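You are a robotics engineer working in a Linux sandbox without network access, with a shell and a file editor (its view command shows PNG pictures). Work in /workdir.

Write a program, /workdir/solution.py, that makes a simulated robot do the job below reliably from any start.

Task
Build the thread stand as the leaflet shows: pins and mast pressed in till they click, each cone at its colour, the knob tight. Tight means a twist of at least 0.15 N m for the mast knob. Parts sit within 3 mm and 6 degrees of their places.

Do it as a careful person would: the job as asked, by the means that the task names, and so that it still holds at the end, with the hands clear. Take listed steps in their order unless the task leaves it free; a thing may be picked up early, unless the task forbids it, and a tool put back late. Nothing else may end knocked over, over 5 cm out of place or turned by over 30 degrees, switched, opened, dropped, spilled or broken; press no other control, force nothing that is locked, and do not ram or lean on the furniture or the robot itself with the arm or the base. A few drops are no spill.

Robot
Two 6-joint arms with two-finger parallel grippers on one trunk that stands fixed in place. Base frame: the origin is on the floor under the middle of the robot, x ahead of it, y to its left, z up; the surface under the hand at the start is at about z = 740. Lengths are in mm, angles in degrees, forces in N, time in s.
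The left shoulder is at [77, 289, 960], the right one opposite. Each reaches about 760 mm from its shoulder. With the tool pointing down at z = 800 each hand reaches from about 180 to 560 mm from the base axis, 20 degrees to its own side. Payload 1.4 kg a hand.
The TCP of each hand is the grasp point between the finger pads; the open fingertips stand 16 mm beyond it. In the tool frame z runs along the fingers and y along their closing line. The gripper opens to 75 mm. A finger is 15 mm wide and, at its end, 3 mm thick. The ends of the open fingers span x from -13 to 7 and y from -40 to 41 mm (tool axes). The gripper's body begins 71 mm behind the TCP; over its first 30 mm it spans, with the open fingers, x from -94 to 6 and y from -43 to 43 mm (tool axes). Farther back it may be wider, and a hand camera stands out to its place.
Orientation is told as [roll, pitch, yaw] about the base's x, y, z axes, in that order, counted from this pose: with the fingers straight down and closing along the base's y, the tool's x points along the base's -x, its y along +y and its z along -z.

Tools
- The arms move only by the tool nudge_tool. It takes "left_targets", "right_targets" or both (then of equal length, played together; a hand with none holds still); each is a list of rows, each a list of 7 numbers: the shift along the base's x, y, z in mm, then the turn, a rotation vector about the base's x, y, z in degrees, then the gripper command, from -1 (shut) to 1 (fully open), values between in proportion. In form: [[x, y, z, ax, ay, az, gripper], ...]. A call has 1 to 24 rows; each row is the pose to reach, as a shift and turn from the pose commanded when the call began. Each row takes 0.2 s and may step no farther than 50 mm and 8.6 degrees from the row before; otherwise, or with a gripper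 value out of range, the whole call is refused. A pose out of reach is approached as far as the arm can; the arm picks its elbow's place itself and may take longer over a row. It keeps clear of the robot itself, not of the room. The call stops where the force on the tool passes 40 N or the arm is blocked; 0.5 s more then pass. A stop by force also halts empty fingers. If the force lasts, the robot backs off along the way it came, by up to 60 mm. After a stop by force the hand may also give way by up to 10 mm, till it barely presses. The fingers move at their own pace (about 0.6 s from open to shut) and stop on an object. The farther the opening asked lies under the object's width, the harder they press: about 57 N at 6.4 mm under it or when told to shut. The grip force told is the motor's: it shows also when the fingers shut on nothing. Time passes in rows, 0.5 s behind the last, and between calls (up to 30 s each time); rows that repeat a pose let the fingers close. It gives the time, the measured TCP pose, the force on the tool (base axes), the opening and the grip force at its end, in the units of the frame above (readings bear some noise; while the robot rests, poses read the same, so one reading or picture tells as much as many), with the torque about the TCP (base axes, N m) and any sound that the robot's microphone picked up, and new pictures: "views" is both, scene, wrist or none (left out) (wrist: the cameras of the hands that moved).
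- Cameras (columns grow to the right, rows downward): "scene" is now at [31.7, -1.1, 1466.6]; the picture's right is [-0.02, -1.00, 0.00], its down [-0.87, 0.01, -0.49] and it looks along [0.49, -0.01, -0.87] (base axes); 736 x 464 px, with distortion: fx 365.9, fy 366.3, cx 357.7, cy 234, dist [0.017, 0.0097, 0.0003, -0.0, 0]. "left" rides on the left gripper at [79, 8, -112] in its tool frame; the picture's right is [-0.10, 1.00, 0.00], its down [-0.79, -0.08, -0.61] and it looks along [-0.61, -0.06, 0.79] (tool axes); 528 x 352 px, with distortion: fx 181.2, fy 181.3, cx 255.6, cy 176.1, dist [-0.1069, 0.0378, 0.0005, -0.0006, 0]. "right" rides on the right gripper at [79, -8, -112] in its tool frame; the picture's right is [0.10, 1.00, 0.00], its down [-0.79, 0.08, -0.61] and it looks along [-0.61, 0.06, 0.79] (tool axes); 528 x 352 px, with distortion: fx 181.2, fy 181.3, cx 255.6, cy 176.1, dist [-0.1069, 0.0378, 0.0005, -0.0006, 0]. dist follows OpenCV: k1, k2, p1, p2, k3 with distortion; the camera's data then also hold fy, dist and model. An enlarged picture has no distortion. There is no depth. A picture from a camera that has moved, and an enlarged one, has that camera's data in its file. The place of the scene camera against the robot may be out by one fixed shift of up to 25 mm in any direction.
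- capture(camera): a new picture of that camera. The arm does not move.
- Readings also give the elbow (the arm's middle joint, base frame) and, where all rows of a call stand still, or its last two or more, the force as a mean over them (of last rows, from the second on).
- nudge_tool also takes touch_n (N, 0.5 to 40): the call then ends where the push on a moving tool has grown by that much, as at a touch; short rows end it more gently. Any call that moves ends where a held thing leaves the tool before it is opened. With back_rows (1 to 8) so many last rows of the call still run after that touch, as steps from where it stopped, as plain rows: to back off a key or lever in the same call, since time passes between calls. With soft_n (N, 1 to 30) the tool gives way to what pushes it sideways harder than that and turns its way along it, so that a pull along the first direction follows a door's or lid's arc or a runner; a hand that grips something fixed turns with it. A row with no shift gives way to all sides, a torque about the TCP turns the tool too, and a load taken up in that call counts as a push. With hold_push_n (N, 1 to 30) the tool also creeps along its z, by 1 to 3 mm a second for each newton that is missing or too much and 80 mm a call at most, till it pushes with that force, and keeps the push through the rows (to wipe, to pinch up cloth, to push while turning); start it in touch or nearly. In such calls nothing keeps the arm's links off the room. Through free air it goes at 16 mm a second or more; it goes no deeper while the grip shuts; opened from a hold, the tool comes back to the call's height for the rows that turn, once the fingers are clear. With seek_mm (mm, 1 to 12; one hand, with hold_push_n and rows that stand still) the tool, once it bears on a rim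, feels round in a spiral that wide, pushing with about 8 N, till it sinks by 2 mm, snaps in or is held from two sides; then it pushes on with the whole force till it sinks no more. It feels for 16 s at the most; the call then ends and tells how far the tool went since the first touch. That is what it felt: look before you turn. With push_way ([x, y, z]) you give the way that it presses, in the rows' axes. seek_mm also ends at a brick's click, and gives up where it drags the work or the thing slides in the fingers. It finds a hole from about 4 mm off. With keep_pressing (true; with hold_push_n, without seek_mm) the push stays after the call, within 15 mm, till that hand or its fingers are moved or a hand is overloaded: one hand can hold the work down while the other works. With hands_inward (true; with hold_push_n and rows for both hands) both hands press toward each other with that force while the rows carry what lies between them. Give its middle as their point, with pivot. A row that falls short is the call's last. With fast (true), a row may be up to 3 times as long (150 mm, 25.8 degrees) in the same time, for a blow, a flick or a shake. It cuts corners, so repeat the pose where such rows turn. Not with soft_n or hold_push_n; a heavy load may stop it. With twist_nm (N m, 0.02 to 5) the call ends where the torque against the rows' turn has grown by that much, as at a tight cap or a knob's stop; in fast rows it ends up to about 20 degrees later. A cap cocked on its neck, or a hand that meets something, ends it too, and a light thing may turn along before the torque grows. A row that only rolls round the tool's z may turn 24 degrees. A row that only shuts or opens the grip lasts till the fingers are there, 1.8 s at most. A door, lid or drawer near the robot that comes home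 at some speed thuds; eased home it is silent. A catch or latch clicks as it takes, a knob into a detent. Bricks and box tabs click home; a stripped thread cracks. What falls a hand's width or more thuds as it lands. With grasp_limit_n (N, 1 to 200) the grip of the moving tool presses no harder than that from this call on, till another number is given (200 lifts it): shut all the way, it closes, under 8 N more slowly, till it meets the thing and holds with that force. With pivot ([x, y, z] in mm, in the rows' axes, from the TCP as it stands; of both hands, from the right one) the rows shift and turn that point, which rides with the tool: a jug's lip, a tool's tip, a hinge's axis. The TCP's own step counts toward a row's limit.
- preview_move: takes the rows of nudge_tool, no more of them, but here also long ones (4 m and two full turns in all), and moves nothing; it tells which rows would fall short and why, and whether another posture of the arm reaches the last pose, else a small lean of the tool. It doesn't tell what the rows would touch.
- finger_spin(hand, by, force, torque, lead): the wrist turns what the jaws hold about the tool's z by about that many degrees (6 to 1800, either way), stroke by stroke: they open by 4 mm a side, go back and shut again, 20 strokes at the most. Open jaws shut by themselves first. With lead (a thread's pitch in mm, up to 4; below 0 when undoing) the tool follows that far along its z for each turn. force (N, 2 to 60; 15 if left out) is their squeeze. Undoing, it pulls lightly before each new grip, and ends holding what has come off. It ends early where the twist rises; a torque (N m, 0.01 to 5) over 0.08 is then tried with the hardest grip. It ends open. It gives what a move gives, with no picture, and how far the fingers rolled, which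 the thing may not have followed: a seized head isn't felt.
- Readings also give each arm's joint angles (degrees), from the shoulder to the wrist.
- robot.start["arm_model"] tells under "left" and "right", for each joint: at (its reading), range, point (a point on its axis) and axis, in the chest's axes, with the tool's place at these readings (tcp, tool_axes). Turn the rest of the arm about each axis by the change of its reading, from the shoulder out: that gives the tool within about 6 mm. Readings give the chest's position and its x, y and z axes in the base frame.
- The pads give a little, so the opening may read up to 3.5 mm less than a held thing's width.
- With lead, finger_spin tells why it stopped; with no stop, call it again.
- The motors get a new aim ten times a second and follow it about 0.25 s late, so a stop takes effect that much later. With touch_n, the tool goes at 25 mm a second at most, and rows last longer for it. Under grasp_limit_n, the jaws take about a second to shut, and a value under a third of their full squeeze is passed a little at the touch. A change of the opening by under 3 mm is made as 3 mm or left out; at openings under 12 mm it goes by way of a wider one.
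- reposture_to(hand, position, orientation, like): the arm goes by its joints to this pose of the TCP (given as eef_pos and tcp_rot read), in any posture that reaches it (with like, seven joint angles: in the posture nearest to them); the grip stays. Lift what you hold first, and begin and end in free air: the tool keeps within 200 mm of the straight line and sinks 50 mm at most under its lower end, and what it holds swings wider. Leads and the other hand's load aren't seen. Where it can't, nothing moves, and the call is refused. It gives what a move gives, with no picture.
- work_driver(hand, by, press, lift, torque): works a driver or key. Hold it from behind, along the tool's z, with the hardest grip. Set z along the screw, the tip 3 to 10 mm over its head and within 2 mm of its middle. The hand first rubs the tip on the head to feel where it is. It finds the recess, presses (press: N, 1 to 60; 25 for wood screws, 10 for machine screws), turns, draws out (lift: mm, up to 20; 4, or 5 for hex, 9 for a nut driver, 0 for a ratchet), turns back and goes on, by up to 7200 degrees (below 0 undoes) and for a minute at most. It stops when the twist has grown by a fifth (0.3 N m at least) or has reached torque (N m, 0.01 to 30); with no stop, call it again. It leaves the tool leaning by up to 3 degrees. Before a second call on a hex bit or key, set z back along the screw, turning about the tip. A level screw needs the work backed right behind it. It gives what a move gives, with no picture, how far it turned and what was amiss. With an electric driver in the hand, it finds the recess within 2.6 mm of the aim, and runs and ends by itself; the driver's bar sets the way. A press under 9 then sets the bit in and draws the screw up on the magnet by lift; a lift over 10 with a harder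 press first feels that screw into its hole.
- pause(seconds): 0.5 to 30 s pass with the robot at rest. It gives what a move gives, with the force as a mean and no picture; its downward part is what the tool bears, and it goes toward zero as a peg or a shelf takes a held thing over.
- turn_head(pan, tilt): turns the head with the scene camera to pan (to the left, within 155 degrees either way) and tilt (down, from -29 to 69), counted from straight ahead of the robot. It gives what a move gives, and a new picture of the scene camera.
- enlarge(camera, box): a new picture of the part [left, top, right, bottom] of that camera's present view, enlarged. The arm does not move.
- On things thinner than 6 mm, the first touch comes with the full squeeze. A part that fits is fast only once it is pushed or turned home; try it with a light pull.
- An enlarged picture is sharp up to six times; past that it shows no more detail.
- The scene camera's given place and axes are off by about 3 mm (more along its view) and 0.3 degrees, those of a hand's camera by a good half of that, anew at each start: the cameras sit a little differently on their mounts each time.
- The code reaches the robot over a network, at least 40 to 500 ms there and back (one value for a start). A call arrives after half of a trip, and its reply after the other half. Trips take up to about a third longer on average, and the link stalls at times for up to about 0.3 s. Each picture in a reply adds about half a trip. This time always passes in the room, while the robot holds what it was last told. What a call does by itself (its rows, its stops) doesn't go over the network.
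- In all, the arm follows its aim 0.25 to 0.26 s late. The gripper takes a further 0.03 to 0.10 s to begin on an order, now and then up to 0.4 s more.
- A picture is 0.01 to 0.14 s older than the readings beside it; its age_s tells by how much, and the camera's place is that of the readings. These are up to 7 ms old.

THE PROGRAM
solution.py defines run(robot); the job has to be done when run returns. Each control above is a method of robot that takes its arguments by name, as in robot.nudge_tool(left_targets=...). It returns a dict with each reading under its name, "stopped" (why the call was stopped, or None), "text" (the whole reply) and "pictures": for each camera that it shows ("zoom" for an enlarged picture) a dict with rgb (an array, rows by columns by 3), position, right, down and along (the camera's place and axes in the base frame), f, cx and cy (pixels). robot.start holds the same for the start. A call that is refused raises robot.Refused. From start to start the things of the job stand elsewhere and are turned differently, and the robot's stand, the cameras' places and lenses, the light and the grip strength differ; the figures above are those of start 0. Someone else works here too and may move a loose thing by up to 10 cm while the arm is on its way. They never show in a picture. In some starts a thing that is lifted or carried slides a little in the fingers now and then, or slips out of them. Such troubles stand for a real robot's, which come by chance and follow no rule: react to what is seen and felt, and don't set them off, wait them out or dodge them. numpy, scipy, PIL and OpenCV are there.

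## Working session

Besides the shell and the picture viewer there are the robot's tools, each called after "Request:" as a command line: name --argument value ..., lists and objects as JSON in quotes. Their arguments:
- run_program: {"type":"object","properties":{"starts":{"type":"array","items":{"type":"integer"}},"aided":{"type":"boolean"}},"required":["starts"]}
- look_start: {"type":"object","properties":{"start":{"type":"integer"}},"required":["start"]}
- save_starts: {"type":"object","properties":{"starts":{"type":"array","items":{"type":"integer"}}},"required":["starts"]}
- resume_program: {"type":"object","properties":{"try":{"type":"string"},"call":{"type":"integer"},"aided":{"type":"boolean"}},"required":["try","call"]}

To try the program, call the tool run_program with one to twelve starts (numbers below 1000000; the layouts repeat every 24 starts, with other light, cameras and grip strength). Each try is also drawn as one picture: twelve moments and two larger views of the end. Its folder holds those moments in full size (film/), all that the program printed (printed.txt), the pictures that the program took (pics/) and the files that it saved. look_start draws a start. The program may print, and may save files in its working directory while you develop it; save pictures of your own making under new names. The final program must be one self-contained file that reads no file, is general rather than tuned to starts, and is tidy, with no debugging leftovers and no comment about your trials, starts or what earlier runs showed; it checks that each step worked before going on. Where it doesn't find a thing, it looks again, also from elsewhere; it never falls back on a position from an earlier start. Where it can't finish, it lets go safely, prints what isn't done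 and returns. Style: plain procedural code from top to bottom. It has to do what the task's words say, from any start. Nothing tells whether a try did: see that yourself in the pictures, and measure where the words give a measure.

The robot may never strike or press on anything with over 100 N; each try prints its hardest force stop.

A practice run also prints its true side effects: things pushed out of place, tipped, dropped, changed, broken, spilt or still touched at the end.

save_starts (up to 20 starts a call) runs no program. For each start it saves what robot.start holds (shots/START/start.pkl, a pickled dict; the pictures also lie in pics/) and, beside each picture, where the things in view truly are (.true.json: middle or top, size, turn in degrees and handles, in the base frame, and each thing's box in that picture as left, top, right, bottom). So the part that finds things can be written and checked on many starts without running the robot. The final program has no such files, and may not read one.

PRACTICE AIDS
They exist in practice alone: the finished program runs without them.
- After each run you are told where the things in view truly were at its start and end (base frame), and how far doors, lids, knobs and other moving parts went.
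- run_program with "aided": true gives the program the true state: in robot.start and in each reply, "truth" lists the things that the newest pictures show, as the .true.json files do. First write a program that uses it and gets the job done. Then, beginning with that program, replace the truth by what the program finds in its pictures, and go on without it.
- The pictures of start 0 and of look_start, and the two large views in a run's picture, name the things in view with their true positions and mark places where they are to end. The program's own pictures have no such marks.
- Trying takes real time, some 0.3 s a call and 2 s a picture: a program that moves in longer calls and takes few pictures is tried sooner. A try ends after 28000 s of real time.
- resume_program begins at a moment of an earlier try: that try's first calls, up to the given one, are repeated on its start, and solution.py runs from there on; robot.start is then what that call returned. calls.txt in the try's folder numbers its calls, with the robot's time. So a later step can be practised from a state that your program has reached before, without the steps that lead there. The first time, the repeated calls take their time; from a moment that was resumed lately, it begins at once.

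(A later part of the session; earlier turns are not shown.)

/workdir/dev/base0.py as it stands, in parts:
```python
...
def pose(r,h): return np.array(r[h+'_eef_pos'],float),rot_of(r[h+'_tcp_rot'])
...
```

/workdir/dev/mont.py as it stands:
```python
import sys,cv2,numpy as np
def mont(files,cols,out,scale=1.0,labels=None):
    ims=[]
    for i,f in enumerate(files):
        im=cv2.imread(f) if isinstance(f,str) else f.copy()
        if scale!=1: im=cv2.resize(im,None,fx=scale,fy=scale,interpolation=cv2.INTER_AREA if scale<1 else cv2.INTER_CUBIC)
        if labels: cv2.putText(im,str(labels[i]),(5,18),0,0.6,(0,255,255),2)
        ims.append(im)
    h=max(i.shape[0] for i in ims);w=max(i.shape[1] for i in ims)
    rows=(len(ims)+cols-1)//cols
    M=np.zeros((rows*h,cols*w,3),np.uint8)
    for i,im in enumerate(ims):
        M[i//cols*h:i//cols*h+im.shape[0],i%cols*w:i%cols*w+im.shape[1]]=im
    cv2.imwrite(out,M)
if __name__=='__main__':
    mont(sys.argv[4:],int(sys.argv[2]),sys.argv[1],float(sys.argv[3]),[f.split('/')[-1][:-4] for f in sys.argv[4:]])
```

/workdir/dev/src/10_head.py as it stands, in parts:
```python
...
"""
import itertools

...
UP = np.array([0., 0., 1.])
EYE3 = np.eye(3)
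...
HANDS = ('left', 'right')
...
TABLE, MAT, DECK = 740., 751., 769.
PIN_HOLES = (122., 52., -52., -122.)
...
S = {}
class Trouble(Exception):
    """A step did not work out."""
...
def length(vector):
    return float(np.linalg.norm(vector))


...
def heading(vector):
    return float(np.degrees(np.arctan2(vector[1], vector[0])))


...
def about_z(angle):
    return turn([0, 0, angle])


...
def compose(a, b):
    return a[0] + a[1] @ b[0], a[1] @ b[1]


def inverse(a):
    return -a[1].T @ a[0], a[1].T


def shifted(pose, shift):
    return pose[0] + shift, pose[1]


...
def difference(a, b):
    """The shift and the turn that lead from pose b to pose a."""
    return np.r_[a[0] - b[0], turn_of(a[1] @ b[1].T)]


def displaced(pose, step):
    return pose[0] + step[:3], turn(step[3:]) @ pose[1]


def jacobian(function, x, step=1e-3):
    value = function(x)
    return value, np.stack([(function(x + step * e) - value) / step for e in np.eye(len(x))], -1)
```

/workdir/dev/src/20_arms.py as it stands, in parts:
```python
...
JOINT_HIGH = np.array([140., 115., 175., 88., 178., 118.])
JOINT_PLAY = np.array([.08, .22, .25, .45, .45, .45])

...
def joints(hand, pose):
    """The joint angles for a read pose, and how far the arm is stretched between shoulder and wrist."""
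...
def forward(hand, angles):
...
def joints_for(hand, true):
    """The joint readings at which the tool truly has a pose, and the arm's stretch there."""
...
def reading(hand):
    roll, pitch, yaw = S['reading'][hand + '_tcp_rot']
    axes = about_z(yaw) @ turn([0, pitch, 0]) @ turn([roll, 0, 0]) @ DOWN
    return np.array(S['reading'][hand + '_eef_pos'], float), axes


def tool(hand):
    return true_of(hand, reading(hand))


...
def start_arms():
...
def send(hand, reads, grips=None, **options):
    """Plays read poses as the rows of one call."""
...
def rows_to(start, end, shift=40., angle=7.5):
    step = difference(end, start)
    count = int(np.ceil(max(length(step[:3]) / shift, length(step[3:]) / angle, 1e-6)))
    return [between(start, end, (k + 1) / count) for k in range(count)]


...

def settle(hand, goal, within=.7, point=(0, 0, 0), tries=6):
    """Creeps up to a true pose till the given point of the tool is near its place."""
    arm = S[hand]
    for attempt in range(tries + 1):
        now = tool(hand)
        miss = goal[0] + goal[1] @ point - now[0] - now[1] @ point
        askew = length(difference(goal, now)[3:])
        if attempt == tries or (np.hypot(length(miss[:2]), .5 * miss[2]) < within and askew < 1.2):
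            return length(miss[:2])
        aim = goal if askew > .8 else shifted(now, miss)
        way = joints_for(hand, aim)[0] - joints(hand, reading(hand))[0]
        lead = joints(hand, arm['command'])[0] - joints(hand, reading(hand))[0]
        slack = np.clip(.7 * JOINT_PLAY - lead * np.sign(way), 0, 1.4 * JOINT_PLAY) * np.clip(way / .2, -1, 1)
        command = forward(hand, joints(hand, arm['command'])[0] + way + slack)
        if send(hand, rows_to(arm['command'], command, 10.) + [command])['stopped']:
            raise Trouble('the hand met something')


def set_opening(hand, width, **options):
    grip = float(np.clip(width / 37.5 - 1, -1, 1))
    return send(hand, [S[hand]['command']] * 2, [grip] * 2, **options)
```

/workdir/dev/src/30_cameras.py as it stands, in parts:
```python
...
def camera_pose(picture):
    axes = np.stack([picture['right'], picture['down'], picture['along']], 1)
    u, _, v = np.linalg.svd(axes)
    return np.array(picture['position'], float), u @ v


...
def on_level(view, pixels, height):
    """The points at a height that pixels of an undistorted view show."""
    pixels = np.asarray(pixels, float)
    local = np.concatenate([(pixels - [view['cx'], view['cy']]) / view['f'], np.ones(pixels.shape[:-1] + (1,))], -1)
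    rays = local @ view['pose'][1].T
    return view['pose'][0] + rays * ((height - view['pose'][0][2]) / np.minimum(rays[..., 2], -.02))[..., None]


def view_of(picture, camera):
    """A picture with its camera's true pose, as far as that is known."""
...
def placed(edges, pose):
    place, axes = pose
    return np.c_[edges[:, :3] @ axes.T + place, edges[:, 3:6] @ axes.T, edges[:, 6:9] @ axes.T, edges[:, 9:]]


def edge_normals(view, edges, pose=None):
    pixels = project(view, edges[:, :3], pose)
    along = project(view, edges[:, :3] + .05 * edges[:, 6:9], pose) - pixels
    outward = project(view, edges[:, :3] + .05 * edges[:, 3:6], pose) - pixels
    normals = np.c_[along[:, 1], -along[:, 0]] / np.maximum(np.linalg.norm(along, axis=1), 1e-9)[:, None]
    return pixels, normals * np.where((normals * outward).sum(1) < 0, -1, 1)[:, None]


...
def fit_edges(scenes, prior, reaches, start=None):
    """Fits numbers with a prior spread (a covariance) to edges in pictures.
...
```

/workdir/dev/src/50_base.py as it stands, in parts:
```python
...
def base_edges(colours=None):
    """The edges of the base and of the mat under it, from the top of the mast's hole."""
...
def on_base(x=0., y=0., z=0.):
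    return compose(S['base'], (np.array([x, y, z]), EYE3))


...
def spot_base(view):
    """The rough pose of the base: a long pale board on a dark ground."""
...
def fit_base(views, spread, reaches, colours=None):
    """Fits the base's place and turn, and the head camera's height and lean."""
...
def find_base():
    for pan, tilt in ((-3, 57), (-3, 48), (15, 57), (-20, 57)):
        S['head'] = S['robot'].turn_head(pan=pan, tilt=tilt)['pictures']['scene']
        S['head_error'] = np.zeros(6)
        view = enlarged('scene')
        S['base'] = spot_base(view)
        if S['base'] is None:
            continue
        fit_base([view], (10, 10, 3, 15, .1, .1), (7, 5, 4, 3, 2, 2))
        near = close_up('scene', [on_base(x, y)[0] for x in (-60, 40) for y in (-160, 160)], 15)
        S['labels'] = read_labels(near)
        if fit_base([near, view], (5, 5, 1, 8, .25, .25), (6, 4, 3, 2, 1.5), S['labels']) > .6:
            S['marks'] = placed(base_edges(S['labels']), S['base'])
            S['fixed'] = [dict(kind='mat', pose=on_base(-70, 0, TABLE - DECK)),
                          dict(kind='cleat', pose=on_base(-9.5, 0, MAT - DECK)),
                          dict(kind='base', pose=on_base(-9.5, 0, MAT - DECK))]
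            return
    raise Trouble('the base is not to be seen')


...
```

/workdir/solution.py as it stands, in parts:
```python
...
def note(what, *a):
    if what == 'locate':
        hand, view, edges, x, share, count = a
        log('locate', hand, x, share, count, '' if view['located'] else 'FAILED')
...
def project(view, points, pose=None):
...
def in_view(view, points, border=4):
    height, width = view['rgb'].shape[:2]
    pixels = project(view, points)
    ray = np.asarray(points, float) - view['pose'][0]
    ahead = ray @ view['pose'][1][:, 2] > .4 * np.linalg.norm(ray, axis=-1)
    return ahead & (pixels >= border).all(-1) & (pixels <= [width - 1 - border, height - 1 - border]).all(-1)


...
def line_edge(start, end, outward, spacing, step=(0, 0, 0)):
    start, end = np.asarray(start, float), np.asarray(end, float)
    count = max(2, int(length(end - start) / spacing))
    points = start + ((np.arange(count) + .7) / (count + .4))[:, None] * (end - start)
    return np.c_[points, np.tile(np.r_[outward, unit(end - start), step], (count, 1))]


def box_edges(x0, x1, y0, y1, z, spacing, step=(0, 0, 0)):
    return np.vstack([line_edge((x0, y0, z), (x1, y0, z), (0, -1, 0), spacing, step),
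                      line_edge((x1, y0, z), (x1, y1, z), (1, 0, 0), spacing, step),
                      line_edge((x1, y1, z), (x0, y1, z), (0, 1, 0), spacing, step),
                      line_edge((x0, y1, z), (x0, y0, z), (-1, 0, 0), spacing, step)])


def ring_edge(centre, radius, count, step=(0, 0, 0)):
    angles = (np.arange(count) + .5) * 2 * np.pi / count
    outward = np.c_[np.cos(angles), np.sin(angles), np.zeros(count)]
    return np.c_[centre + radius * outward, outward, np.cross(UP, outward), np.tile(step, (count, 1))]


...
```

```bash
cd /workdir; python3 - <<'E'
import pickle,numpy as np,cv2
np.set_printoptions(precision=2,suppress=True,linewidth=200)
for s in (5,10):
  L=pickle.load(open(f'runs/010_start{s}/steps.pkl','rb'))
  print(L[0]['q'],L[0]['cmd'])
  for part in (L[:68],L[68:]):
    q0=part[0]['cmd']
    if s==5 and part[0] is L[0] or s==10 and part[0] is not L[0]:
      for l in part[3:36]:
        q=np.array(l['q'])[[0,1,3,4,5,6]]
        print(l['tag'],l['cmd']-q0,q-q0,(l['pos']-l['cpos']).round(1))
E
```

```text
[25.8, 33.0, 0.0, 70.8, 31.3, 90.6, 0.7] [25.84 33.14 70.76 30.62 90.91  0.99]
still [0. 0. 0. 0. 0. 0.] [-0.04 -0.14  0.04  0.68 -0.31 -0.29] [-2.8 -0.5 -0.6]
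still [0. 0. 0. 0. 0. 0.] [-0.04 -0.14 -0.06  0.68 -0.31 -0.29] [-2.6 -0.5 -0.5]
ramp [0.05 0.07 0.07 0.15 0.15 0.15] [ 0.06 -0.14  0.44  0.28 -0.31 -0.29] [-1.9 -0.5 -0.5]
ramp [0.1  0.14 0.14 0.3  0.3  0.3 ] [-0.04 -0.04  0.34  0.28 -0.31 -0.29] [-0.7  0.   0.3]
ramp [0.15 0.21 0.21 0.45 0.45 0.45] [ 0.06 -0.04  0.34  0.28  0.09 -0.09] [0.1 0.1 1.4]
ramp [0.2  0.28 0.28 0.6  0.6  0.6 ] [ 0.06  0.06  0.14  0.28  0.09 -0.09] [1.3 0.4 2.9]
ramp [0.25 0.35 0.35 0.75 0.75 0.75] [0.06 0.16 0.24 0.38 0.19 0.31] [1.6 0.9 3.1]
ramp [0.3  0.42 0.42 0.9  0.9  0.9 ] [0.16 0.46 0.04 0.68 0.29 0.31] [1.5 0.9 2.4]
ramp [0.35 0.49 0.49 1.05 1.05 1.05] [0.16 0.36 0.44 0.68 0.29 0.31] [1.  0.6 1.6]
ramp [0.3  0.42 0.42 0.9  0.9  0.9 ] [0.16 0.46 0.44 0.68 0.29 0.31] [0.6 0.1 0.1]
ramp [0.25 0.35 0.35 0.75 0.75 0.75] [0.16 0.46 0.14 0.78 0.29 0.31] [0.7 0.3 0.5]
ramp [0.2  0.28 0.28 0.6  0.6  0.6 ] [ 0.16  0.46 -0.26  0.78  0.39  0.31] [1.2 1.  1.8]
ramp [0.15 0.21 0.21 0.45 0.45 0.45] [ 0.06  0.36 -0.06  0.78  0.29  0.31] [ 0.3 -0.4 -0.6]
ramp [0.1  0.14 0.14 0.3  0.3  0.3 ] [ 0.06  0.36 -0.46  0.78  0.29  0.31] [ 1.2 -0.3  0.7]
ramp [0.05 0.07 0.07 0.15 0.15 0.15] [ 0.06  0.36 -0.06  0.68  0.29  0.21] [-1.3 -0.9 -2.8]
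ramp [ 0.  0.  0.  0.  0. -0.] [ 0.06  0.36 -0.16  0.58  0.29  0.21] [-1.4 -0.7 -3.7]
ramp [-0.05 -0.07 -0.07 -0.15 -0.15 -0.15] [-0.04  0.26  0.04  0.08  0.09  0.21] [-1.  -1.  -4.3]
ramp [-0.1  -0.14 -0.14 -0.3  -0.3  -0.3 ] [-0.14  0.26 -0.26  0.08 -0.01  0.21] [-0.6 -0.9 -3.7]
ramp [-0.15 -0.21 -0.21 -0.45 -0.45 -0.45] [-0.14  0.26 -0.46  0.08 -0.11 -0.19] [-0.9 -0.8 -4.2]
ramp [-0.2  -0.28 -0.28 -0.6  -0.6  -0.6 ] [-0.24  0.06 -0.46 -0.02 -0.31 -0.19] [-1.2 -1.1 -4.4]
ramp [-0.25 -0.35 -0.35 -0.75 -0.75 -0.75] [-0.24  0.16 -0.66  0.08 -0.41 -0.19] [-1.4 -1.  -4.7]
ramp [-0.2  -0.28 -0.28 -0.6  -0.6  -0.6 ] [-0.24  0.06 -0.56 -0.02 -0.41 -0.19] [-0.9 -0.8 -3.6]
ramp [-0.15 -0.21 -0.21 -0.45 -0.45 -0.45] [-0.14  0.16 -0.46 -0.12 -0.31 -0.19] [-0.5 -0.5 -2.8]
ramp [-0.1  -0.14 -0.14 -0.3  -0.3  -0.3 ] [-0.14  0.06 -0.06 -0.12 -0.31 -0.19] [-0.7 -0.4 -2.8]
ramp [-0.05 -0.07 -0.07 -0.15 -0.15 -0.15] [-0.14  0.16 -0.36 -0.02 -0.31 -0.19] [ 0.6  0.2 -0.3]
ramp [ 0.  0.  0.  0.  0. -0.] [-0.04  0.16 -0.36 -0.12 -0.31 -0.19] [1.  0.7 1. ]
ramp [0.05 0.07 0.07 0.15 0.15 0.15] [-0.04  0.16 -0.06 -0.02 -0.21 -0.09] [1.3 0.3 1. ]
ramp [0.1  0.14 0.14 0.3  0.3  0.3 ] [ 0.06  0.16 -0.26  0.08 -0.01 -0.19] [1.8 0.8 2.7]
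ramp [0.15 0.21 0.21 0.45 0.45 0.45] [ 0.06  0.16  0.14  0.18 -0.01 -0.09] [1.4 0.3 1.6]
still [0.15 0.21 0.21 0.45 0.45 0.45] [ 0.06  0.16  0.14  0.18 -0.01 -0.09] [1.4 0.3 1.6]
still [0.15 0.21 0.21 0.45 0.45 0.45] [ 0.06  0.16  0.14  0.18 -0.01 -0.09] [1.4 0.4 1.6]
still [0.15 0.21 0.21 0.45 0.45 0.45] [ 0.06  0.16  0.14  0.18 -0.01 -0.09] [1.5 0.4 1.6]
still [0.15 0.21 0.21 0.45 0.45 0.45] [ 0.06  0.16  0.14  0.18 -0.01 -0.09] [1.5 0.4 1.7]
[26.2, 33.0, 0.0, 70.7, 31.4, 90.1, 1.3] [25.84 33.17 70.66 30.7  90.19  0.99]
still [0. 0. 0. 0. 0. 0.] [-0.4   0.33 -0.37 -0.25 -0.68 -0.29] [2.6 0.  0.1]
still [0. 0. 0. 0. 0. 0.] [-0.4   0.33 -0.37 -0.25 -0.68 -0.29] [2.5 0.  0.1]
ramp [0.05 0.07 0.07 0.15 0.15 0.15] [-0.3   0.33 -0.37 -0.15 -0.68 -0.29] [3.  0.8 0.7]
ramp [0.1  0.14 0.14 0.3  0.3  0.3 ] [-0.1   0.33 -0.17  0.05 -0.28 -0.19] [2.2 0.4 0.6]
ramp [0.15 0.21 0.21 0.45 0.45 0.45] [-0.1   0.33 -0.07  0.15 -0.28 -0.09] [2.8 0.9 1.1]
ramp [0.2  0.28 0.28 0.6  0.6  0.6 ] [-0.1   0.33  0.03  0.25 -0.28 -0.09] [2.7 0.7 1.2]
ramp [0.25 0.35 0.35 0.75 0.75 0.75] [0.1  0.23 0.53 0.25 0.22 0.21] [ 1.3  0.3 -0.2]
ramp [0.3  0.42 0.42 0.9  0.9  0.9 ] [0.1  0.33 0.53 0.45 0.22 0.31] [1.5 1.  0.4]
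ramp [0.35 0.49 0.49 1.05 1.05 1.05] [0.2  0.33 0.53 0.55 0.22 0.51] [2.  1.5 0.9]
ramp [0.3  0.42 0.42 0.9  0.9  0.9 ] [0.2  0.33 0.33 0.75 0.22 0.51] [0.9 1.6 1. ]
ramp [0.25 0.35 0.35 0.75 0.75 0.75] [0.2  0.33 0.33 0.75 0.22 0.51] [-0.1  1.3  0.4]
ramp [0.2  0.28 0.28 0.6  0.6  0.6 ] [0.3  0.53 0.03 0.75 0.22 0.51] [-0.   1.5 -0. ]
ramp [0.15 0.21 0.21 0.45 0.45 0.45] [0.1  0.43 0.03 0.75 0.12 0.51] [-0.5  0.8 -0.1]
ramp [0.1  0.14 0.14 0.3  0.3  0.3 ] [ 0.2   0.53 -0.07  0.75  0.12  0.51] [-1.3  0.7 -0.7]
ramp [0.05 0.07 0.07 0.15 0.15 0.15] [ 0.1   0.33 -0.07  0.45  0.12  0.31] [-0.6  0.4 -0.4]
ramp [0. 0. 0. 0. 0. 0.] [ 0.    0.33 -0.07  0.45  0.12  0.21] [-1.3 -0.6 -1. ]
ramp [-0.05 -0.07 -0.07 -0.15 -0.15 -0.15] [ 0.1   0.23 -0.07  0.25  0.12  0.11] [-1.4 -0.3 -1. ]
ramp [-0.1  -0.14 -0.14 -0.3  -0.3  -0.3 ] [-0.2   0.03 -0.17  0.05  0.02 -0.19] [-1.2 -1.2 -0.6]
ramp [-0.15 -0.21 -0.21 -0.45 -0.45 -0.45] [-0.2   0.13 -0.27  0.05  0.02 -0.19] [-1.7 -1.3 -1.1]
ramp [-0.2  -0.28 -0.28 -0.6  -0.6  -0.6 ] [-0.2   0.03 -0.47 -0.05 -0.08 -0.39] [-1.2 -1.5 -0.7]
ramp [-0.25 -0.35 -0.35 -0.75 -0.75 -0.75] [-0.2  -0.17 -0.37 -0.45 -0.18 -0.49] [-1.2 -1.3 -1.1]
ramp [-0.2  -0.28 -0.28 -0.6  -0.6  -0.6 ] [-0.2  -0.27 -0.17 -0.55 -0.18 -0.49] [-0.8 -1.2 -0.6]
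ramp [-0.15 -0.21 -0.21 -0.45 -0.45 -0.45] [-0.3  -0.17 -0.17 -0.55 -0.28 -0.49] [ 0.3 -1.2 -0. ]
ramp [-0.1  -0.14 -0.14 -0.3  -0.3  -0.3 ] [-0.1  -0.07 -0.37 -0.45 -0.18 -0.39] [ 1.4 -0.3  0.7]
ramp [-0.05 -0.07 -0.07 -0.15 -0.15 -0.15] [-0.2  -0.17 -0.17 -0.45 -0.18 -0.39] [ 1.8 -0.5  1. ]
ramp [0. 0. 0. 0. 0. 0.] [-0.2  -0.07 -0.17 -0.45 -0.18 -0.39] [ 2.6 -0.4  1.5]
ramp [0.05 0.07 0.07 0.15 0.15 0.15] [-0.2   0.13 -0.17 -0.15 -0.18 -0.39] [ 2.7 -0.6  0.7]
ramp [0.1  0.14 0.14 0.3  0.3  0.3 ] [ 0.    0.03  0.13 -0.15 -0.08 -0.09] [1.8 0.4 0.7]
ramp [0.15 0.21 0.21 0.45 0.45 0.45] [ 0.    0.03  0.33 -0.15 -0.08  0.01] [1.7 0.5 0.2]
still [0.15 0.21 0.21 0.45 0.45 0.45] [ 0.    0.03  0.43 -0.15 -0.08  0.01] [1.6 0.6 0.2]
still [0.15 0.21 0.21 0.45 0.45 0.45] [ 0.    0.03  0.43 -0.15 -0.08  0.01] [1.5 0.6 0.1]
still [0.15 0.21 0.21 0.45 0.45 0.45] [ 0.    0.03  0.43 -0.15 -0.08  0.01] [1.5 0.6 0.1]
still [0.15 0.21 0.21 0.45 0.45 0.45] [ 0.1   0.03  0.43 -0.15 -0.08  0.01] [1.4 0.6 0.1]
```

```bash
cd /workdir; python3 - <<'E'
import pickle,numpy as np,cv2
np.set_printoptions(precision=2,suppress=True,linewidth=200)
for s in (5,10):
  L=pickle.load(open(f'runs/010_start{s}/steps.pkl','rb'))
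  for part in (L[:68],L[68:]):
    C=np.array([l['cmd'] for l in part]); Q=np.array([np.array(l['q'])[[0,1,3,4,5,6]] for l in part]); tag=np.array([l['tag'] for l in part])
    R=np.array([l['read'] for l in part])
    print(s,'q-read sd',(Q-R).std(0),(Q-R).mean(0))
    for sel in (('ramp','rand'),('big',)):
      idx=[i for i in range(1,len(part)) if tag[i] in sel]
      out=[]
      for j in range(6):
        best=min((np.mean([(np.clip(Q[i-1,j],C[i,j]-g-b,C[i,j]-g+b)-Q[i,j])**2 for i in idx])**.5,b,g) for b in np.arange(-0,1,.04) for g in np.arange(-.6,.6,.04))
        out.append(best)
      print(sel,'rms',np.array(out)[:,0],'band',np.array(out)[:,1],'sag',np.array(out)[:,2])
E
```

```text
5 q-read sd [0.03 0.05 0.09 0.08 0.05 0.04] [-0.01  0.02 -0.08  0.06 -0.    0.01]
('ramp', 'rand') rms [0.05 0.08 0.24 0.16 0.1  0.09] band [0.04 0.28 0.04 0.52 0.48 0.56] sag [ 0.08 -0.12  0.16 -0.08  0.12  0.04]
('big',) rms [0.07 0.14 0.28 0.23 0.2  0.11] band [0.04 0.32 0.12 0.72 0.56 0.68] sag [ 0.   -0.28  0.52 -0.56  0.08 -0.04]
5 q-read sd [0.04 0.05 0.05 0.05 0.04 0.04] [-0.01  0.01 -0.06  0.05  0.   -0.01]
('ramp', 'rand') rms [0.08 0.08 0.14 0.11 0.12 0.09] band [0.04 0.2  0.04 0.4  0.36 0.6 ] sag [ 0.04 -0.16  0.24 -0.16  0.12  0.2 ]
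('big',) rms [0.05 0.12 0.14 0.11 0.08 0.08] band [0.04 0.28 0.16 0.48 0.44 0.68] sag [-0.04 -0.04  0.04 -0.08  0.   -0.16]
10 q-read sd [0.03 0.05 0.08 0.07 0.05 0.04] [ 0.01  0.01  0.03 -0.03  0.01  0.  ]
('ramp', 'rand') rms [0.07 0.08 0.23 0.12 0.1  0.1 ] band [0.04 0.28 0.12 0.64 0.52 0.44] sag [ 0.   -0.16 -0.04  0.08  0.04  0.04]
('big',) rms [0.07 0.13 0.2  0.17 0.12 0.15] band [0.   0.28 0.   0.52 0.64 0.56] sag [ 0.04  0.    0.   -0.04  0.04  0.04]
10 q-read sd [0.04 0.04 0.05 0.05 0.04 0.04] [-0.    0.02  0.01 -0.01 -0.   -0.  ]
('ramp', 'rand') rms [0.09 0.09 0.13 0.1  0.1  0.11] band [0.08 0.16 0.08 0.48 0.6  0.44] sag [ 0.08 -0.12  0.08  0.04  0.08  0.16]
('big',) rms [0.04 0.14 0.21 0.08 0.18 0.16] band [0.08 0.28 0.24 0.68 0.68 0.6 ] sag [ 0.08 -0.24  0.4  -0.16  0.24  0.  ]
```

```bash
cd /workdir
python3 - <<'E'
import re
p='dev/src/20_arms.py'; s=open(p).read()
s=s.replace("JOINT_PLAY = np.array([.08, .22, .25, .45, .45, .45])","JOINT_PLAY = np.array([.05, .27, .12, .52, .52, .55])")
a=s.index('def settle('); b=s.index('def set_opening')
s=s[:a]+'''def settle(hand, goal, within=.7, point=(0, 0, 0), tries=8):
    """Creeps up to a true pose till the given point of the tool is near its place.

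    The wrist's joints stick too much for small steps, so these are left to the first three.
    """
    arm = S[hand]
    lead = joints(hand, arm['command'])[0] - joints(hand, reading(hand))[0]
    sag = lead - np.clip(lead, -JOINT_PLAY, JOINT_PLAY)
    for attempt in range(tries + 1):
        now, angles = tool(hand), joints(hand, reading(hand))[0]
        miss = goal[0] + goal[1] @ point - now[0] - now[1] @ point
        askew = length(difference(goal, now)[3:]) > 1.1
        if attempt == tries or (np.hypot(length(miss[:2]), .4 * miss[2]) < within and not askew):
            note('settle', hand, attempt, miss, difference(goal, now)[3:])  #DEV
            return length(miss[:2])
        way = joints_for(hand, goal)[0] - angles
        if not askew:
            _, slope = jacobian(lambda a: compose(forward(hand, np.r_[a, angles[3:]]), (point, EYE3))[0], angles[:3])
            way = np.r_[np.linalg.solve(slope, miss), 0, 0, 0]
        command = forward(hand, angles + way + JOINT_PLAY * np.clip(way / .08, -1, 1) + sag)
        if send(hand, rows_to(arm['command'], command, 10.) + [command])['stopped']:
            raise Trouble('the hand met something')
        sag += np.clip(.35 * (angles + way - joints(hand, reading(hand))[0]), -.3, .3)


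'''+s[b:]
open(p,'w').write(s)
E
cat > dev/src/40_shapes.py <<'E'

# ---------------------------------------------------------------- shapes

# A thing is a dict with its kind and its pose: the middle of its foot, and its axes with z along it.
# It is made of pieces, each from one height to another: round with two radii, or square with two half sides.
SHAPES = {
    'pin': (('round', 0, 72, 4, 4), ('round', 72, 82, 4, 1.4)),
    'disc': (('round', 0, 5, 25, 25),),
    'holder': (('round', 0, 30, 12.5, 8.5),),
    'cone': (('round', 0, 76, 24, 16), ('round', 76, 85, 9, 9)),
    'mast': (('square', 0, 160, 5, 7), ('square', 160, 168, 4, 4), ('round', 168, 178, 3, 3)),
    'bar': (('square', 0, 8, 9, 138),),
    'knob': (('round', 0, 14, 14.5, 14.5),),
    'base': (('square', 0, 18, 45.5, 158),),
    'rack': (('square', 0, 22, 13.5, 82),),
    'block': (('square', 0, 22, 18, 20),),
    'cleats': (('square', 0, 10, 54, 166),),
    'mat': (('square', 0, 11, 174, 374),),
    'leaflet': (('square', 0, 300, 3, 212),),
}

# The mouths of the holes in a thing: at which height, how far along y, and their radius.
MOUTHS = {
    'disc': ((0, 0, 5), (5, 0, 5)),
    'holder': ((0, 0, 4.6), (30, 0, 4.6)),
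    'cone': ((0, 0, 14), (85, 0, 6.5)),
    'bar': tuple((z, y, 4) for z in (0, 8) for y in PIN_HOLES),
    'knob': ((0, 0, 3.2),),
}


def distance_to(thing, points):
    """How far points lie outside a thing (inside: below zero)."""
    local = (points - thing['pose'][0]) @ thing['pose'][1]
    x, y, z = np.abs(local[..., 0]), np.abs(local[..., 1]), local[..., 2]
    distance = np.inf
    for form, low, high, a, b in SHAPES[thing['kind']]:
        if form == 'round':
            across = np.hypot(x, y) - np.interp(z, (low, high), (a, b))
        else:
            across = np.hypot(np.maximum(x - a, 0), np.maximum(y - b, 0)) + np.minimum(np.maximum(x - a, y - b), 0)
        along = np.maximum(low - z, z - high)
        outside = np.hypot(np.maximum(across, 0), np.maximum(along, 0))
        distance = np.minimum(distance, outside + np.minimum(np.maximum(across, along), 0))
    return distance


def height_of(kind):
    return SHAPES[kind][-1][2]


def is_round(kind):
    return SHAPES[kind][0][0] == 'round'


@functools.cache
def hull_points(kind):
    """Points all over the outside of a thing, in its own axes."""
    points = []
    for form, low, high, a, b in SHAPES[kind]:
        for share in np.linspace(0, 1, 2 + int((high - low) / 25)):
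            z = low + share * (high - low)
            if form == 'round':
                points += list(ring_edge(z * UP, a + share * (b - a), 12 if a > 5 else 4)[:, :3])
            else:
                points += [(x, y, z) for x in (-a, a) for y in np.linspace(-b, b, 2 + int(b / 10))]
    return np.array(points, float)


@functools.cache
def size_of(kind):
    """The radius of a ball that holds a thing."""
    return float(np.linalg.norm(hull_points(kind) - height_of(kind) / 2 * UP, axis=1).max())


def hull_of(thing):
    return hull_points(thing['kind']) @ thing['pose'][1].T + thing['pose'][0]


def point_of(thing, height):
    return thing['pose'][0] + thing['pose'][1][:, 2] * height


def middle_of(thing):
    return point_of(thing, height_of(thing['kind']) / 2)


def outline(thing, eye, spacing):
    """The edges of a thing that show from a place, in its own axes."""
    kind, eye = thing['kind'], (eye - thing['pose'][0]) @ thing['pose'][1]
    edges = []
    for form, low, high, a, b in SHAPES[kind]:
        if form == 'square':
            edges += [box_edges(-a, a, -b, b, z, spacing) for z in (low, high)]
            edges += [line_edge((x, y, low), (x, y, high), (x, y, 0), spacing) for x in (-a, a) for y in (-b, b)]
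            continue
        joined = kind == 'pin'
        edges += [ring_edge(z * UP, radius, 4 + int(6.3 * radius / spacing)) for z, radius in ((low, a), (high, b))
                  if not joined or z in (0, height_of(kind))]
        facing = (a + (b - a) / (high - low) * (eye[2] - low)) / max(length(eye[:2]), 1e-6)
        for side in (-1, 1) if abs(facing) < 1 else ():
            out = about_z(heading(eye) + side * np.degrees(np.arccos(facing)))[:, 0]
            edges.append(line_edge(a * out + low * UP, b * out + high * UP, out, spacing))
    edges += [ring_edge(np.array([0, y, z]), radius, 4 + int(6.3 * radius / spacing)) for z, y, radius in MOUTHS.get(kind, ())]
    edges = np.vstack(edges)
    rays = eye - edges[:, :3]
    steps = 2 * size_of(kind) * .65 ** np.arange(12)[:, None] / np.linalg.norm(rays, axis=1)[:, None, None]
    depth = distance_to(dict(kind=kind, pose=(np.zeros(3), EYE3)), edges[:, None, :3] + steps * rays[:, None])
    return edges[depth.min(1) > -.12]


def finger_points(width):
    """Corners of the two wedges that the fingers are, in the tool's axes."""
    wedge = np.array([(4.5, 0, 15), (4.5, 3, 15), (-9, 0, 15), (-9, 3, 15), (-18, 0, 0), (-18, 7, 0), (4.5, 7, 0),
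                      (4.5, 0, -20), (4.5, 14, -20), (-30, 14, -20), (-30, 0, -20), (4.5, 20, -40), (-20, 26, -40),
                      (-48, 0, -42), (-48, 22, -42), (4.5, 0, -62), (4.5, 26, -62), (-45, 26, -60), (-94, 26, -60),
                      (-94, 0, -60), (-94, 26, -72), (4.5, 26, -72)], float) + [0, width / 2, 0]
    return wedge, wedge * [1, -1, 1]


def hand_balls(hand, width):
    """Balls (x, y, z, radius) in the tool's axes that cover the hand and its camera."""
    fingers = np.vstack(finger_points(width))
    lens, axes = S[hand]['mount']
    camera = lens - 11 * axes[:, 2]
    body = [(x, y, -82, 11) for x in (-84, -58, -30, -4) for y in (-42, -14, 14, 42)]
    body += [(-44, 0, -112, 32), (-44, 0, -150, 34), (-44, 0, -195, 48), (-85, 0, -105, 18), (*camera, 17)]
    body += [(x, camera[1], -124, 9) for x in (5, 25, 45, 65)]
    return np.vstack([np.c_[fingers, np.zeros(len(fingers))], body])


def standing_things(without=()):
    held = [S[hand]['holds'] for hand in HANDS]
    return [thing for thing in S['fixed'] + S['parts']
            if thing['pose'] is not None and not any(thing is t for t in (*without, *held))]


def carried(balls, pose):
    return np.c_[balls[:, :3] @ pose[1].T + pose[0], balls[:, 3]]


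def held_pose(hand, tool_pose=None):
    return compose(tool(hand) if tool_pose is None else tool_pose, S[hand]['holds']['in_hand'])


def hidden(view, points, without=()):
    """Which points other things or the camera's own hand hide in a view."""
    eye = view['pose'][0]
    rays = eye - points
    far = np.linalg.norm(rays, axis=1)
    rays = rays / far[:, None]
    things = [thing for thing in standing_things(without) if thing['kind'] not in ('mat', 'cleats')]
    things += [dict(kind=S[hand]['holds']['kind'], pose=held_pose(hand)) for hand in HANDS
               if S[hand]['holds'] is not None and not any(S[hand]['holds'] is t for t in without)]
    covered = np.zeros(len(points), bool)
    for thing in things:
        size = size_of(thing['kind'])
        closest = ((middle_of(thing) - points) * rays).sum(1)
        near = np.linalg.norm(points + closest[:, None] * rays - middle_of(thing), axis=1) < size + 2
        if near.any():
            steps = np.clip(closest[near, None] + np.arange(-size, size + 3, 3.), 4, far[near, None])
            gaps = distance_to(thing, points[near, None] + steps[..., None] * rays[near, None]).min(1)
            covered[near] |= gaps < (-.5 if thing['kind'] in ('base', 'disc') else 1.)
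    if view['camera'] in HANDS:
        mask = np.zeros(view['rgb'].shape[:2], np.uint8)
        body = np.array([(x, y, z) for x in (-94, 6) for y in (-55, 55) for z in (-64, -115)], float)
        for piece in (*finger_points(view['opening']), body):
            corners = np.clip(project(view, piece, S[view['camera']]['mount']), -9000, 9000)
            cv2.fillConvexPoly(mask, cv2.convexHull(corners.astype(np.int32)), 1)
        mask = cv2.dilate(mask, np.ones((int(view['f'] / 35) | 1,) * 2, np.uint8))
        u, v = np.clip(project(view, points), 0, np.array(mask.shape[::-1]) - 1).astype(int).T
        covered |= mask[v, u] > 0
    return covered


def visible(view, edges, without=()):
    keep = in_view(view, edges[:, :3])
    keep[keep] = ~hidden(view, edges[keep, :3], without)
    return keep
E
sed -i 's/^import itertools/import functools\nimport itertools/' dev/src/10_head.py
sed -i "s/kind='cleat'/kind='cleats'/" dev/src/50_base.py
python3 --version; cat runs/006_start4/solution.py | tail -30
```

```text
Python 3.13.15
    d=rays(c,uv); return c['position']+d*((z-c['position'][2])/d[...,2])[...,None]
class Rig:
    def __init__(s,robot):
        s.robot=robot; s.r=robot.start; s.cmd={h:pose(s.r,h) for h in('left','right')}; s.g={'left':1,'right':1}; s.log=[]
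    def rows(s,h,p,R,n=None):
        p0,R0=s.cmd[h]; d=np.array(p)-p0; w=vr(R@R0.T)
        n=n or int(max(1,np.ceil(np.linalg.norm(d)/40),np.ceil(np.linalg.norm(w)/8)))
        return [[float(x) for x in (*(d*k/n),*(w*k/n),s.g[h])] for k in range(1,n+1)]
    def go(s,h,p,R=None,views='none',n=None,**kw):
        R=s.cmd[h][1] if R is None else R
        s.r=s.robot.nudge_tool(**{h+'_targets':s.rows(h,p,R,n)},views=views,**kw); s.cmd[h]=(np.array(p,float),R)
        s.log.append(('go',h,p,R,s.r)); return s.r
    def park(s):
        T={'left':([230,500,1000],tilted(45,0)),'right':([200,-530,1010],tilted(-55,0))}
        for h in T:
            p,R=s.cmd[h]; s.go(h,[p[0]-20,p[1],1000]); s.go(h,*T[h])
    def zoom(s,c,P,half,cam='scene'):
        u,v=project(c,P); r=s.robot.enlarge(camera=cam,box=[float(u-half),float(v-half*.626),float(u+half),float(v+half*.626)])
        return r['pictures']['zoom']
def run(robot):
    g=Rig(robot); g.park()
    r=robot.turn_head(pan=-3,tilt=57); c=r['pictures']['scene']
    T=r['truth']; out={'scene':c,'truth':T,'truth0':robot.start['truth'],'tiles':[],'close':[]}
    for x in (320,580):
        for y in (300,-30,-380):
            out['tiles'].append(g.zoom(c,[x,y,760],c['f']*.30))
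    b=[t for t in T if t['name']=='thread guide bar'][0]['centre']
    for d in ([170,70,763],[170,-70,763],[225,-290,790],[0,-330,830],[20,270,763],[0,0,763]):
        out['close'].append(g.zoom(c,[b[0]+d[0],b[1]+d[1],d[2]],c['f']*(.15 if d[2]!=830 else .17)))
    pickle.dump(out,open('survey.pkl','wb'))
```

```bash
cd /workdir; cat > dev/off.py <<'E'
"""offline harness: from off import *"""
import sys,glob,pickle,os
sys.path.insert(0,'/workdir/dev')
from mont import mont
for f in ['/workdir/dev/src/10_head.py','/workdir/dev/src/05_dev.py']+sorted(glob.glob('/workdir/dev/src/[2-9]*.py')):
    exec(compile(open(f).read(),f,'exec'))
def log(*a): print(*a)
class Fake:
    def __init__(s,start): s.start=start
def load_start(n):
    st=pickle.load(open(f'/workdir/shots/{n%24}/start.pkl','rb'))
    S.clear(); S.update(robot=Fake(st),reading=st,fixed=[],parts=[],head_error=np.zeros(6)); start_arms(); return st
def survey(n):
    load_start(n); d=pickle.load(open(f'/workdir/runs/006_start{n}/survey.pkl','rb'))
    b=[t for t in d['truth'] if t['name']=='thread guide bar'][0]['centre']; S['true_base']=(np.array([b[0]+170,b[1]-10,769.]),EYE3)
    S['head']=d['scene']; vs=[view_of(p,'scene') for p in d['tiles']+d['close']]
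    whole=view_of(d['scene'],'scene')
    S['base']=spot_base(whole); fit_base([whole],(10,10,3,15,.1,.1),(7,5,4,3,2,2))
    for v in vs: v['pose']=displaced(camera_pose(v),S['head_error'])
    S['labels']=('yellow','green','red','blue')
    sh=fit_base(vs[:8],(5,5,1,8,.25,.25),(8,6,4,3,2,1.5),S['labels'])
    for v in vs+[whole]: v['pose']=displaced(camera_pose(v),S['head_error'])
    S['marks']=placed(base_edges(S['labels']),S['base'])
    S['fixed']=[dict(kind='mat',pose=on_base(-70,0,TABLE-DECK)),dict(kind='cleats',pose=on_base(-9.5,0,MAT-DECK)),dict(kind='base',pose=on_base(-9.5,0,MAT-DECK))]
    return d,vs,whole
def from_truth(p): return compose(compose(S['base'],inverse(S['true_base'])),(np.array(p,float),EYE3))
def draw(view,*sets,box=None,k=1):
    im=np.ascontiguousarray(view['rgb'][:,:,::-1]); o=np.zeros(2)
    if box is not None:
        px=project(view,box); o=np.maximum(px.min(0)-12,0).astype(int); e=(px.max(0)+12).astype(int); im=im[o[1]:e[1],o[0]:e[0]]
        k=min(520/im.shape[0],600/im.shape[1])
    im=cv2.resize(im,None,fx=k,fy=k,interpolation=cv2.INTER_CUBIC)
    for i,e in enumerate(sets):
        for p in project(view,e[:,:3]): cv2.circle(im,tuple(np.round(np.clip((p-o+.5)*k-.5,-999,9999)).astype(int)),1,[(255,0,255),(0,255,0),(0,0,255)][i%3],-1)
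    return im
E
cat > dev/d1.py <<'E'
from off import *
d,vs,whole=survey(4)
print(S['base'][0],S['head_error'])
ims=[]
def show(v,th,fit=True):
    e=outline(th,v['pose'][0],2.)
    if fit:
        x,_,sh,_=fit_edges(lambda x:[(v,placed(e,shifted(th['pose'],np.r_[x,0])),None)],np.eye(2)*25,(6,4,3,2))
        th['pose']=shifted(th['pose'],np.r_[x,0])
        print(th['kind'],x,sh,compose(inverse(S['base']),th['pose'])[0])
    e=placed(e,th['pose']); ims.append(draw(v,e,box=e[:,:3]))
T=d['truth']
c=[t for t in T if t['name'].startswith('red')][0]
show(vs[3],dict(kind='cone',pose=from_truth([*c['centre'][:2],751])))
show(vs[9],dict(kind='mast',pose=on_base(-190,-310,-18)))
show(vs[8],dict(kind='pin',pose=on_base(55,-257.5,-18)))
show(vs[10],dict(kind='disc',pose=on_base(-110,240,-10)))
p=on_level(vs[5],[196/.85,297/.85],760); p[2]=751
show(vs[5],dict(kind='knob',pose=(p,EYE3)))
c=[t for t in T if t['name'].endswith('holder')]; print(c)
for t in c:
  th=dict(kind='holder',pose=from_truth([*t['centre'][:2],751]))
  if in_view(vs[9],th['pose'][0][None],40)[0]: show(vs[9],th)
mont(ims,3,'a.png')
E
cd dev; python3 d1.py
```

```text
[529.9 -31.1 769. ] [  0.    0.  -15.8   0.1  -0.    0. ]
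cone [1.  0.5] 0.5905511811023622 [-18.  208.6 -18. ]
mast [ 0.2 -0.3] 0.7552870090634441 [-189.8 -310.3  -18. ]
pin [ 0.3 -0.4] 0.696969696969697 [  55.3 -257.9  -18. ]
disc [-0.2 -0.2] 0.7142857142857143 [-110.2  239.8  -10. ]
knob [3.  0.8] 0.5222222222222223 [ -53.  -217.1  -18. ]
[{'name': 'cone holder', 'centre': [283.0, -449.0, 751.0], 'size': [25.0, 25.0, 30.0], 'yaw': 164.0, 'tilt': 98, 'foot_top_z': [733.0, 769.0]}, {'name': 'cone holder', 'centre': [309.0, -122.0, 766.0], 'size': [25.0, 25.0, 30.0], 'yaw': -63.0, 'tilt': 0, 'foot_top_z': [751.0, 781.0]}, {'name': 'cone holder', 'centre': [348.0, -240.0, 766.0], 'size': [25.0, 25.0, 30.0], 'yaw': -120.0, 'tilt': 0, 'foot_top_z': [751.0, 781.0]}, {'name': 'cone holder', 'centre': [409.0, -385.0, 766.0], 'size': [25.0, 25.0, 30.0], 'yaw': -139.0, 'tilt': 0, 'foot_top_z': [751.0, 781.0]}]
holder [ 0.2 -0.3] 0.4519230769230769 [-130.8 -345.3  -18. ]
```

View /workdir/dev/a.png

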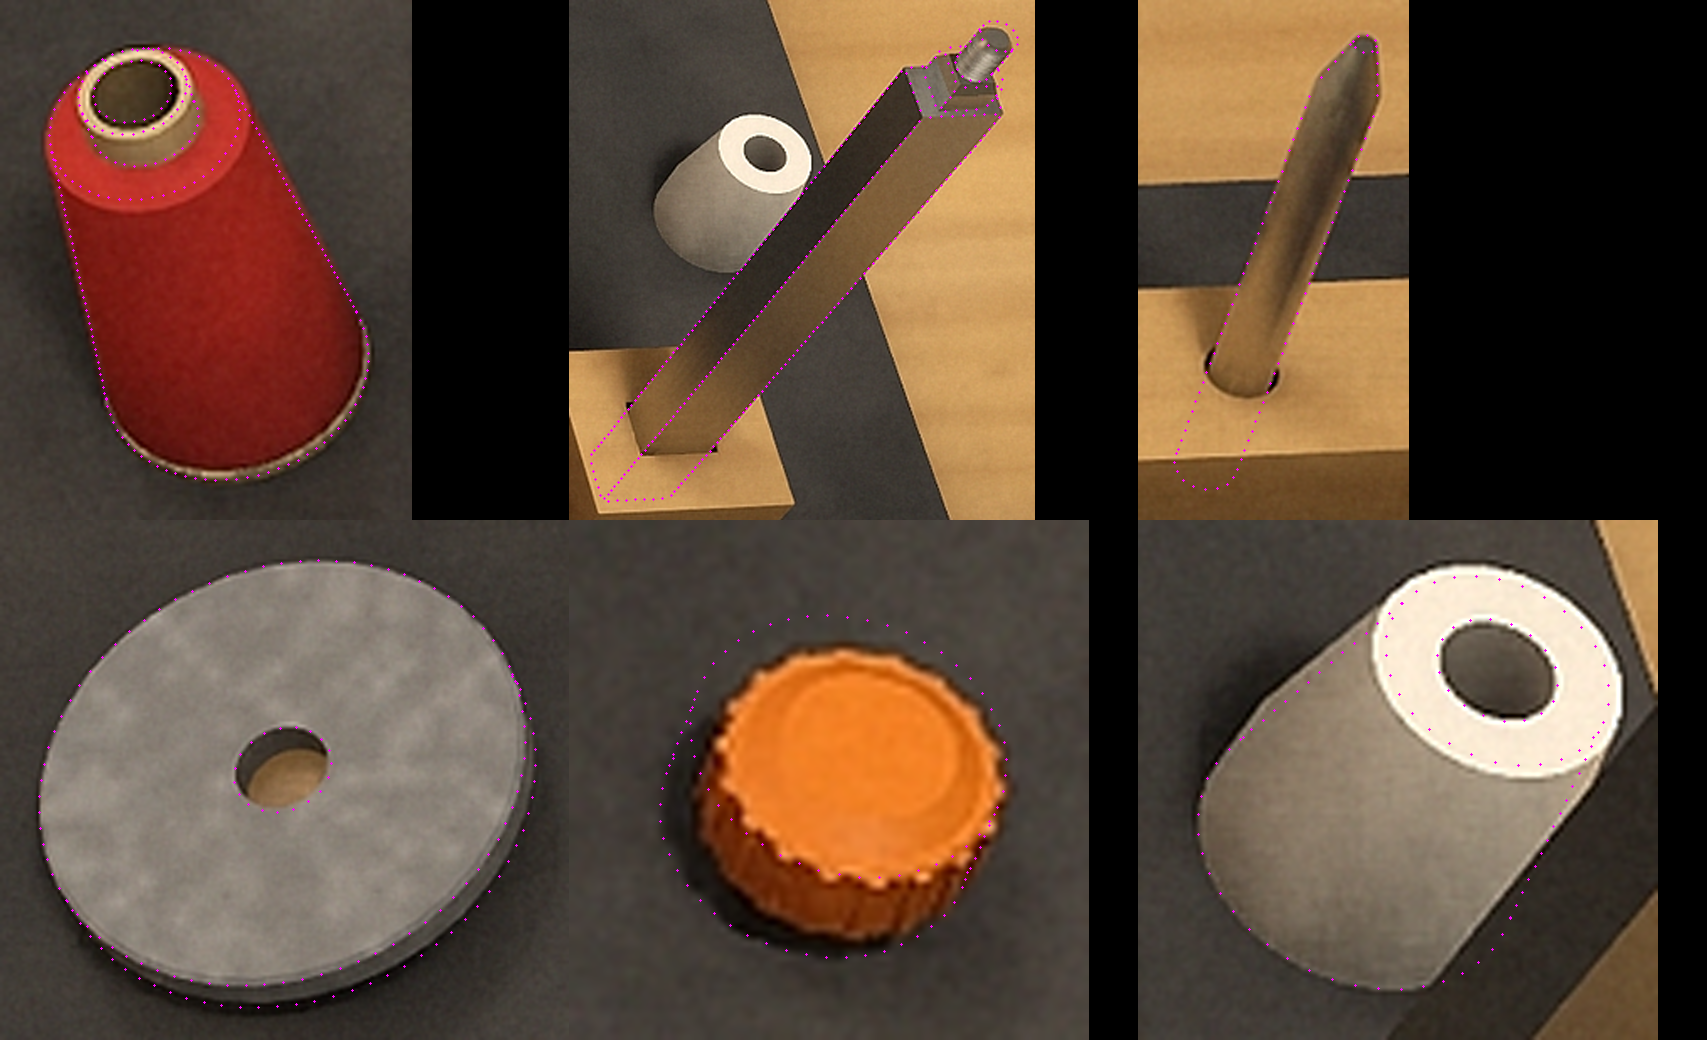

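```bash
cd /workdir/dev; cat > d2.py <<'E'
from off import *
from scipy.optimize import minimize
def strength(v,e):
    px,n=edge_normals(v,e)
    f=lambda o: cv2.remap(v['image'],*(px+o*n).astype(np.float32).T[:,None],cv2.INTER_LINEAR)[0]
    return np.sqrt(np.linalg.norm(f(.8)-f(-.8),axis=1)+.005).mean()
models={
 'cone':([24,73,16.5,9,6.8],lambda p:((('round',0,p[1],p[0],p[2]),('round',p[1],85,p[3],p[3])),((85,0,p[4]),))),
 'holder':([12.4,10,9.3,4.6,30],lambda p:((('round',0,p[1],p[0],p[0]),('round',p[1],p[4],p[0],p[2])),((p[4],0,p[3]),))),
 'knob':([12.5,13],lambda p:((('round',0,p[1],p[0],p[0]),),())),
 'disc':([24.6,4.8,5],lambda p:((('round',0,p[2],p[0],p[0]),),((p[2],0,p[1]),))),
 'pin':([4,72,1.4,82],lambda p:((('round',0,p[1],p[0],p[0]),('round',p[1],p[3],p[0],p[2])),())),
 'mast':([160,5,7,163,4,168,176,3],lambda p:((('square',0,p[0],p[1],p[2]),('square',p[0],p[3],p[4],p[4]),('round',p[5],p[6],p[7],p[7])),())),
 'bar':([9,138,8,4],lambda p:((('square',0,p[2],p[0],p[1]),),tuple((p[2],y,p[3]) for y in PIN_HOLES))),
 'rack':([13.5,82,22],lambda p:((('square',0,p[2],p[0],p[1]),),())),
 'block':([18,20,22],lambda p:((('square',0,p[2],p[0],p[1]),),())),
}
ims=[]
for n in (4,14):
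  d,vs,whole=survey(n); T=d['truth']
  def best(p): 
      ok=[v for v in vs if in_view(v,np.array([p,p+30*UP]),35).all()]; return max(ok,key=lambda v:v['f'])
  c=[t for t in T if t['name'].startswith('red')][0]; hs=[t for t in T if t['name'].endswith('holder') and t['tilt']==0 and t['centre'][2]>760]
  m=vs[5]['image'] if n==4 else vs[2]['image']; v=vs[5] if n==4 else vs[2]
  kn=None
  for v in vs[:6]:
      im=v['image']; m=((im[...,0]>.7)&(im[...,2]<.22*im[...,0])&(im[...,1]<.62*im[...,0])&(im[...,1]>.35*im[...,0])).astype(np.uint8)
      k,lab,st,cen=cv2.connectedComponentsWithStats(m)
      if k>1 and st[1:,4].max()>300: kn=on_level(v,cen[1+st[1:,4].argmax()],764); kn[2]=751; kv=v
  items=[('cone',from_truth([*c['centre'][:2],751]),None),('holder',from_truth([*hs[0]['centre'][:2],751]),None),('knob',(kn,EYE3),kv),('disc',on_base(-110,240,-10),vs[10]),('pin',on_base(55,-257.5,-18),vs[8]),('mast',on_base(-190,-310,-18),vs[9]),('bar',on_base(-170,10,-10),vs[1]),('rack',on_base(53.5,-280,-18),vs[8]),('block',on_base(-190,-310,-18),vs[9])]
  for kind,pose,v in items:
    v=v or best(pose[0]); p0,f=models[kind]; p0=np.r_[0,0,p0].astype(float)
    def edges(p):
        SHAPES[kind],MOUTHS[kind]=f(p[2:]); th=dict(kind=kind,pose=shifted(pose,np.r_[p[:2],0]))
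        e=placed(outline(th,v['pose'][0],1.5),th['pose'])
        if kind in('pin','mast'): e=e[e[:,2]>(775 if kind=='pin' else 870)]
        return e[in_view(v,e[:,:3])]
    p=p0.copy(); sc=strength(v,edges(p))
    for step in (1,.5,.25,.12):
      for rep in range(3):
        for i in range(len(p)):
          for sg in (-2,-1,1,2):
            q=p.copy(); q[i]+=sg*step
            if abs(q[i]-p0[i])>3: continue
            s2=strength(v,edges(q))
            if s2>sc: p,sc=q,s2
    print(n,kind,p.round(2),compose(inverse(S['base']),shifted(pose,np.r_[p[:2],0]))[0]); e=edges(p)
    if n==4: ims.append(draw(v,e,box=e[:,:3]))
mont(ims,3,'a.png',.8)
E
python3 d2.py
```

```text
4 cone [ 1.6  0.8 24.4 73.5 17.2  8.5  8.4] [-17.4 208.8 -18. ]
4 holder [ 0.1  0.  12.5  9.7  9.6  4.3 30.1] [-230.9  -82.   -18. ]
4 knob [-0.1  0.4 12.6 14. ] [ -55.1 -217.8  -18. ]
4 disc [ 0.  -0.1 24.8  4.8  4.8] [-110.   239.9  -10. ]
4 pin [-0.6  0.1  4.  74.3  1.5 83. ] [  54.4 -257.4  -18. ]
4 mast [ -0.1   0.  160.5   5.    7.  166.    1.1 168.6 176.6   3. ] [-190.1 -310.   -18. ]
4 bar [  0.1   0.1   8.9 137.9   8.1   3.6] [-169.9   10.1  -10. ]
4 rack [ 1.4 -0.1 14.  82.  20.4] [  54.9 -280.1  -18. ]
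4 block [ 0.9 -1.2 18.  20.  22.8] [-189.1 -311.2  -18. ]
14 cone [ 1.4  1.  24.2 73.9 17.2  8.2  8.4] [ -3.6 203.  -18. ]
14 holder [-0.1  0.  12.5  9.2  9.6  4.3 30.4] [-111.1 -372.   -18. ]
14 knob [ 2.   0.5 10.1 15. ] [-235.3 -185.   -18. ]
14 disc [ 0.2  0.4 25.   4.8  4. ] [-109.7  240.4  -10. ]
14 pin [-0.5  0.   4.  74.6  1.5 82.8] [  54.5 -257.5  -18. ]
14 mast [ -0.2   0.  160.4   5.    7.  165.9   1.5 168.4 176.5   3. ] [-190.2 -310.   -18. ]
14 bar [  0.    0.2   8.9 138.    8.    3.6] [-170.    10.2  -10. ]
14 rack [ 1.4 -0.1 14.  82.  20.4] [  54.9 -280.1  -18. ]
14 block [ 0.9 -0.9 18.  20.1 22.2] [-189.1 -310.9  -18. ]
```

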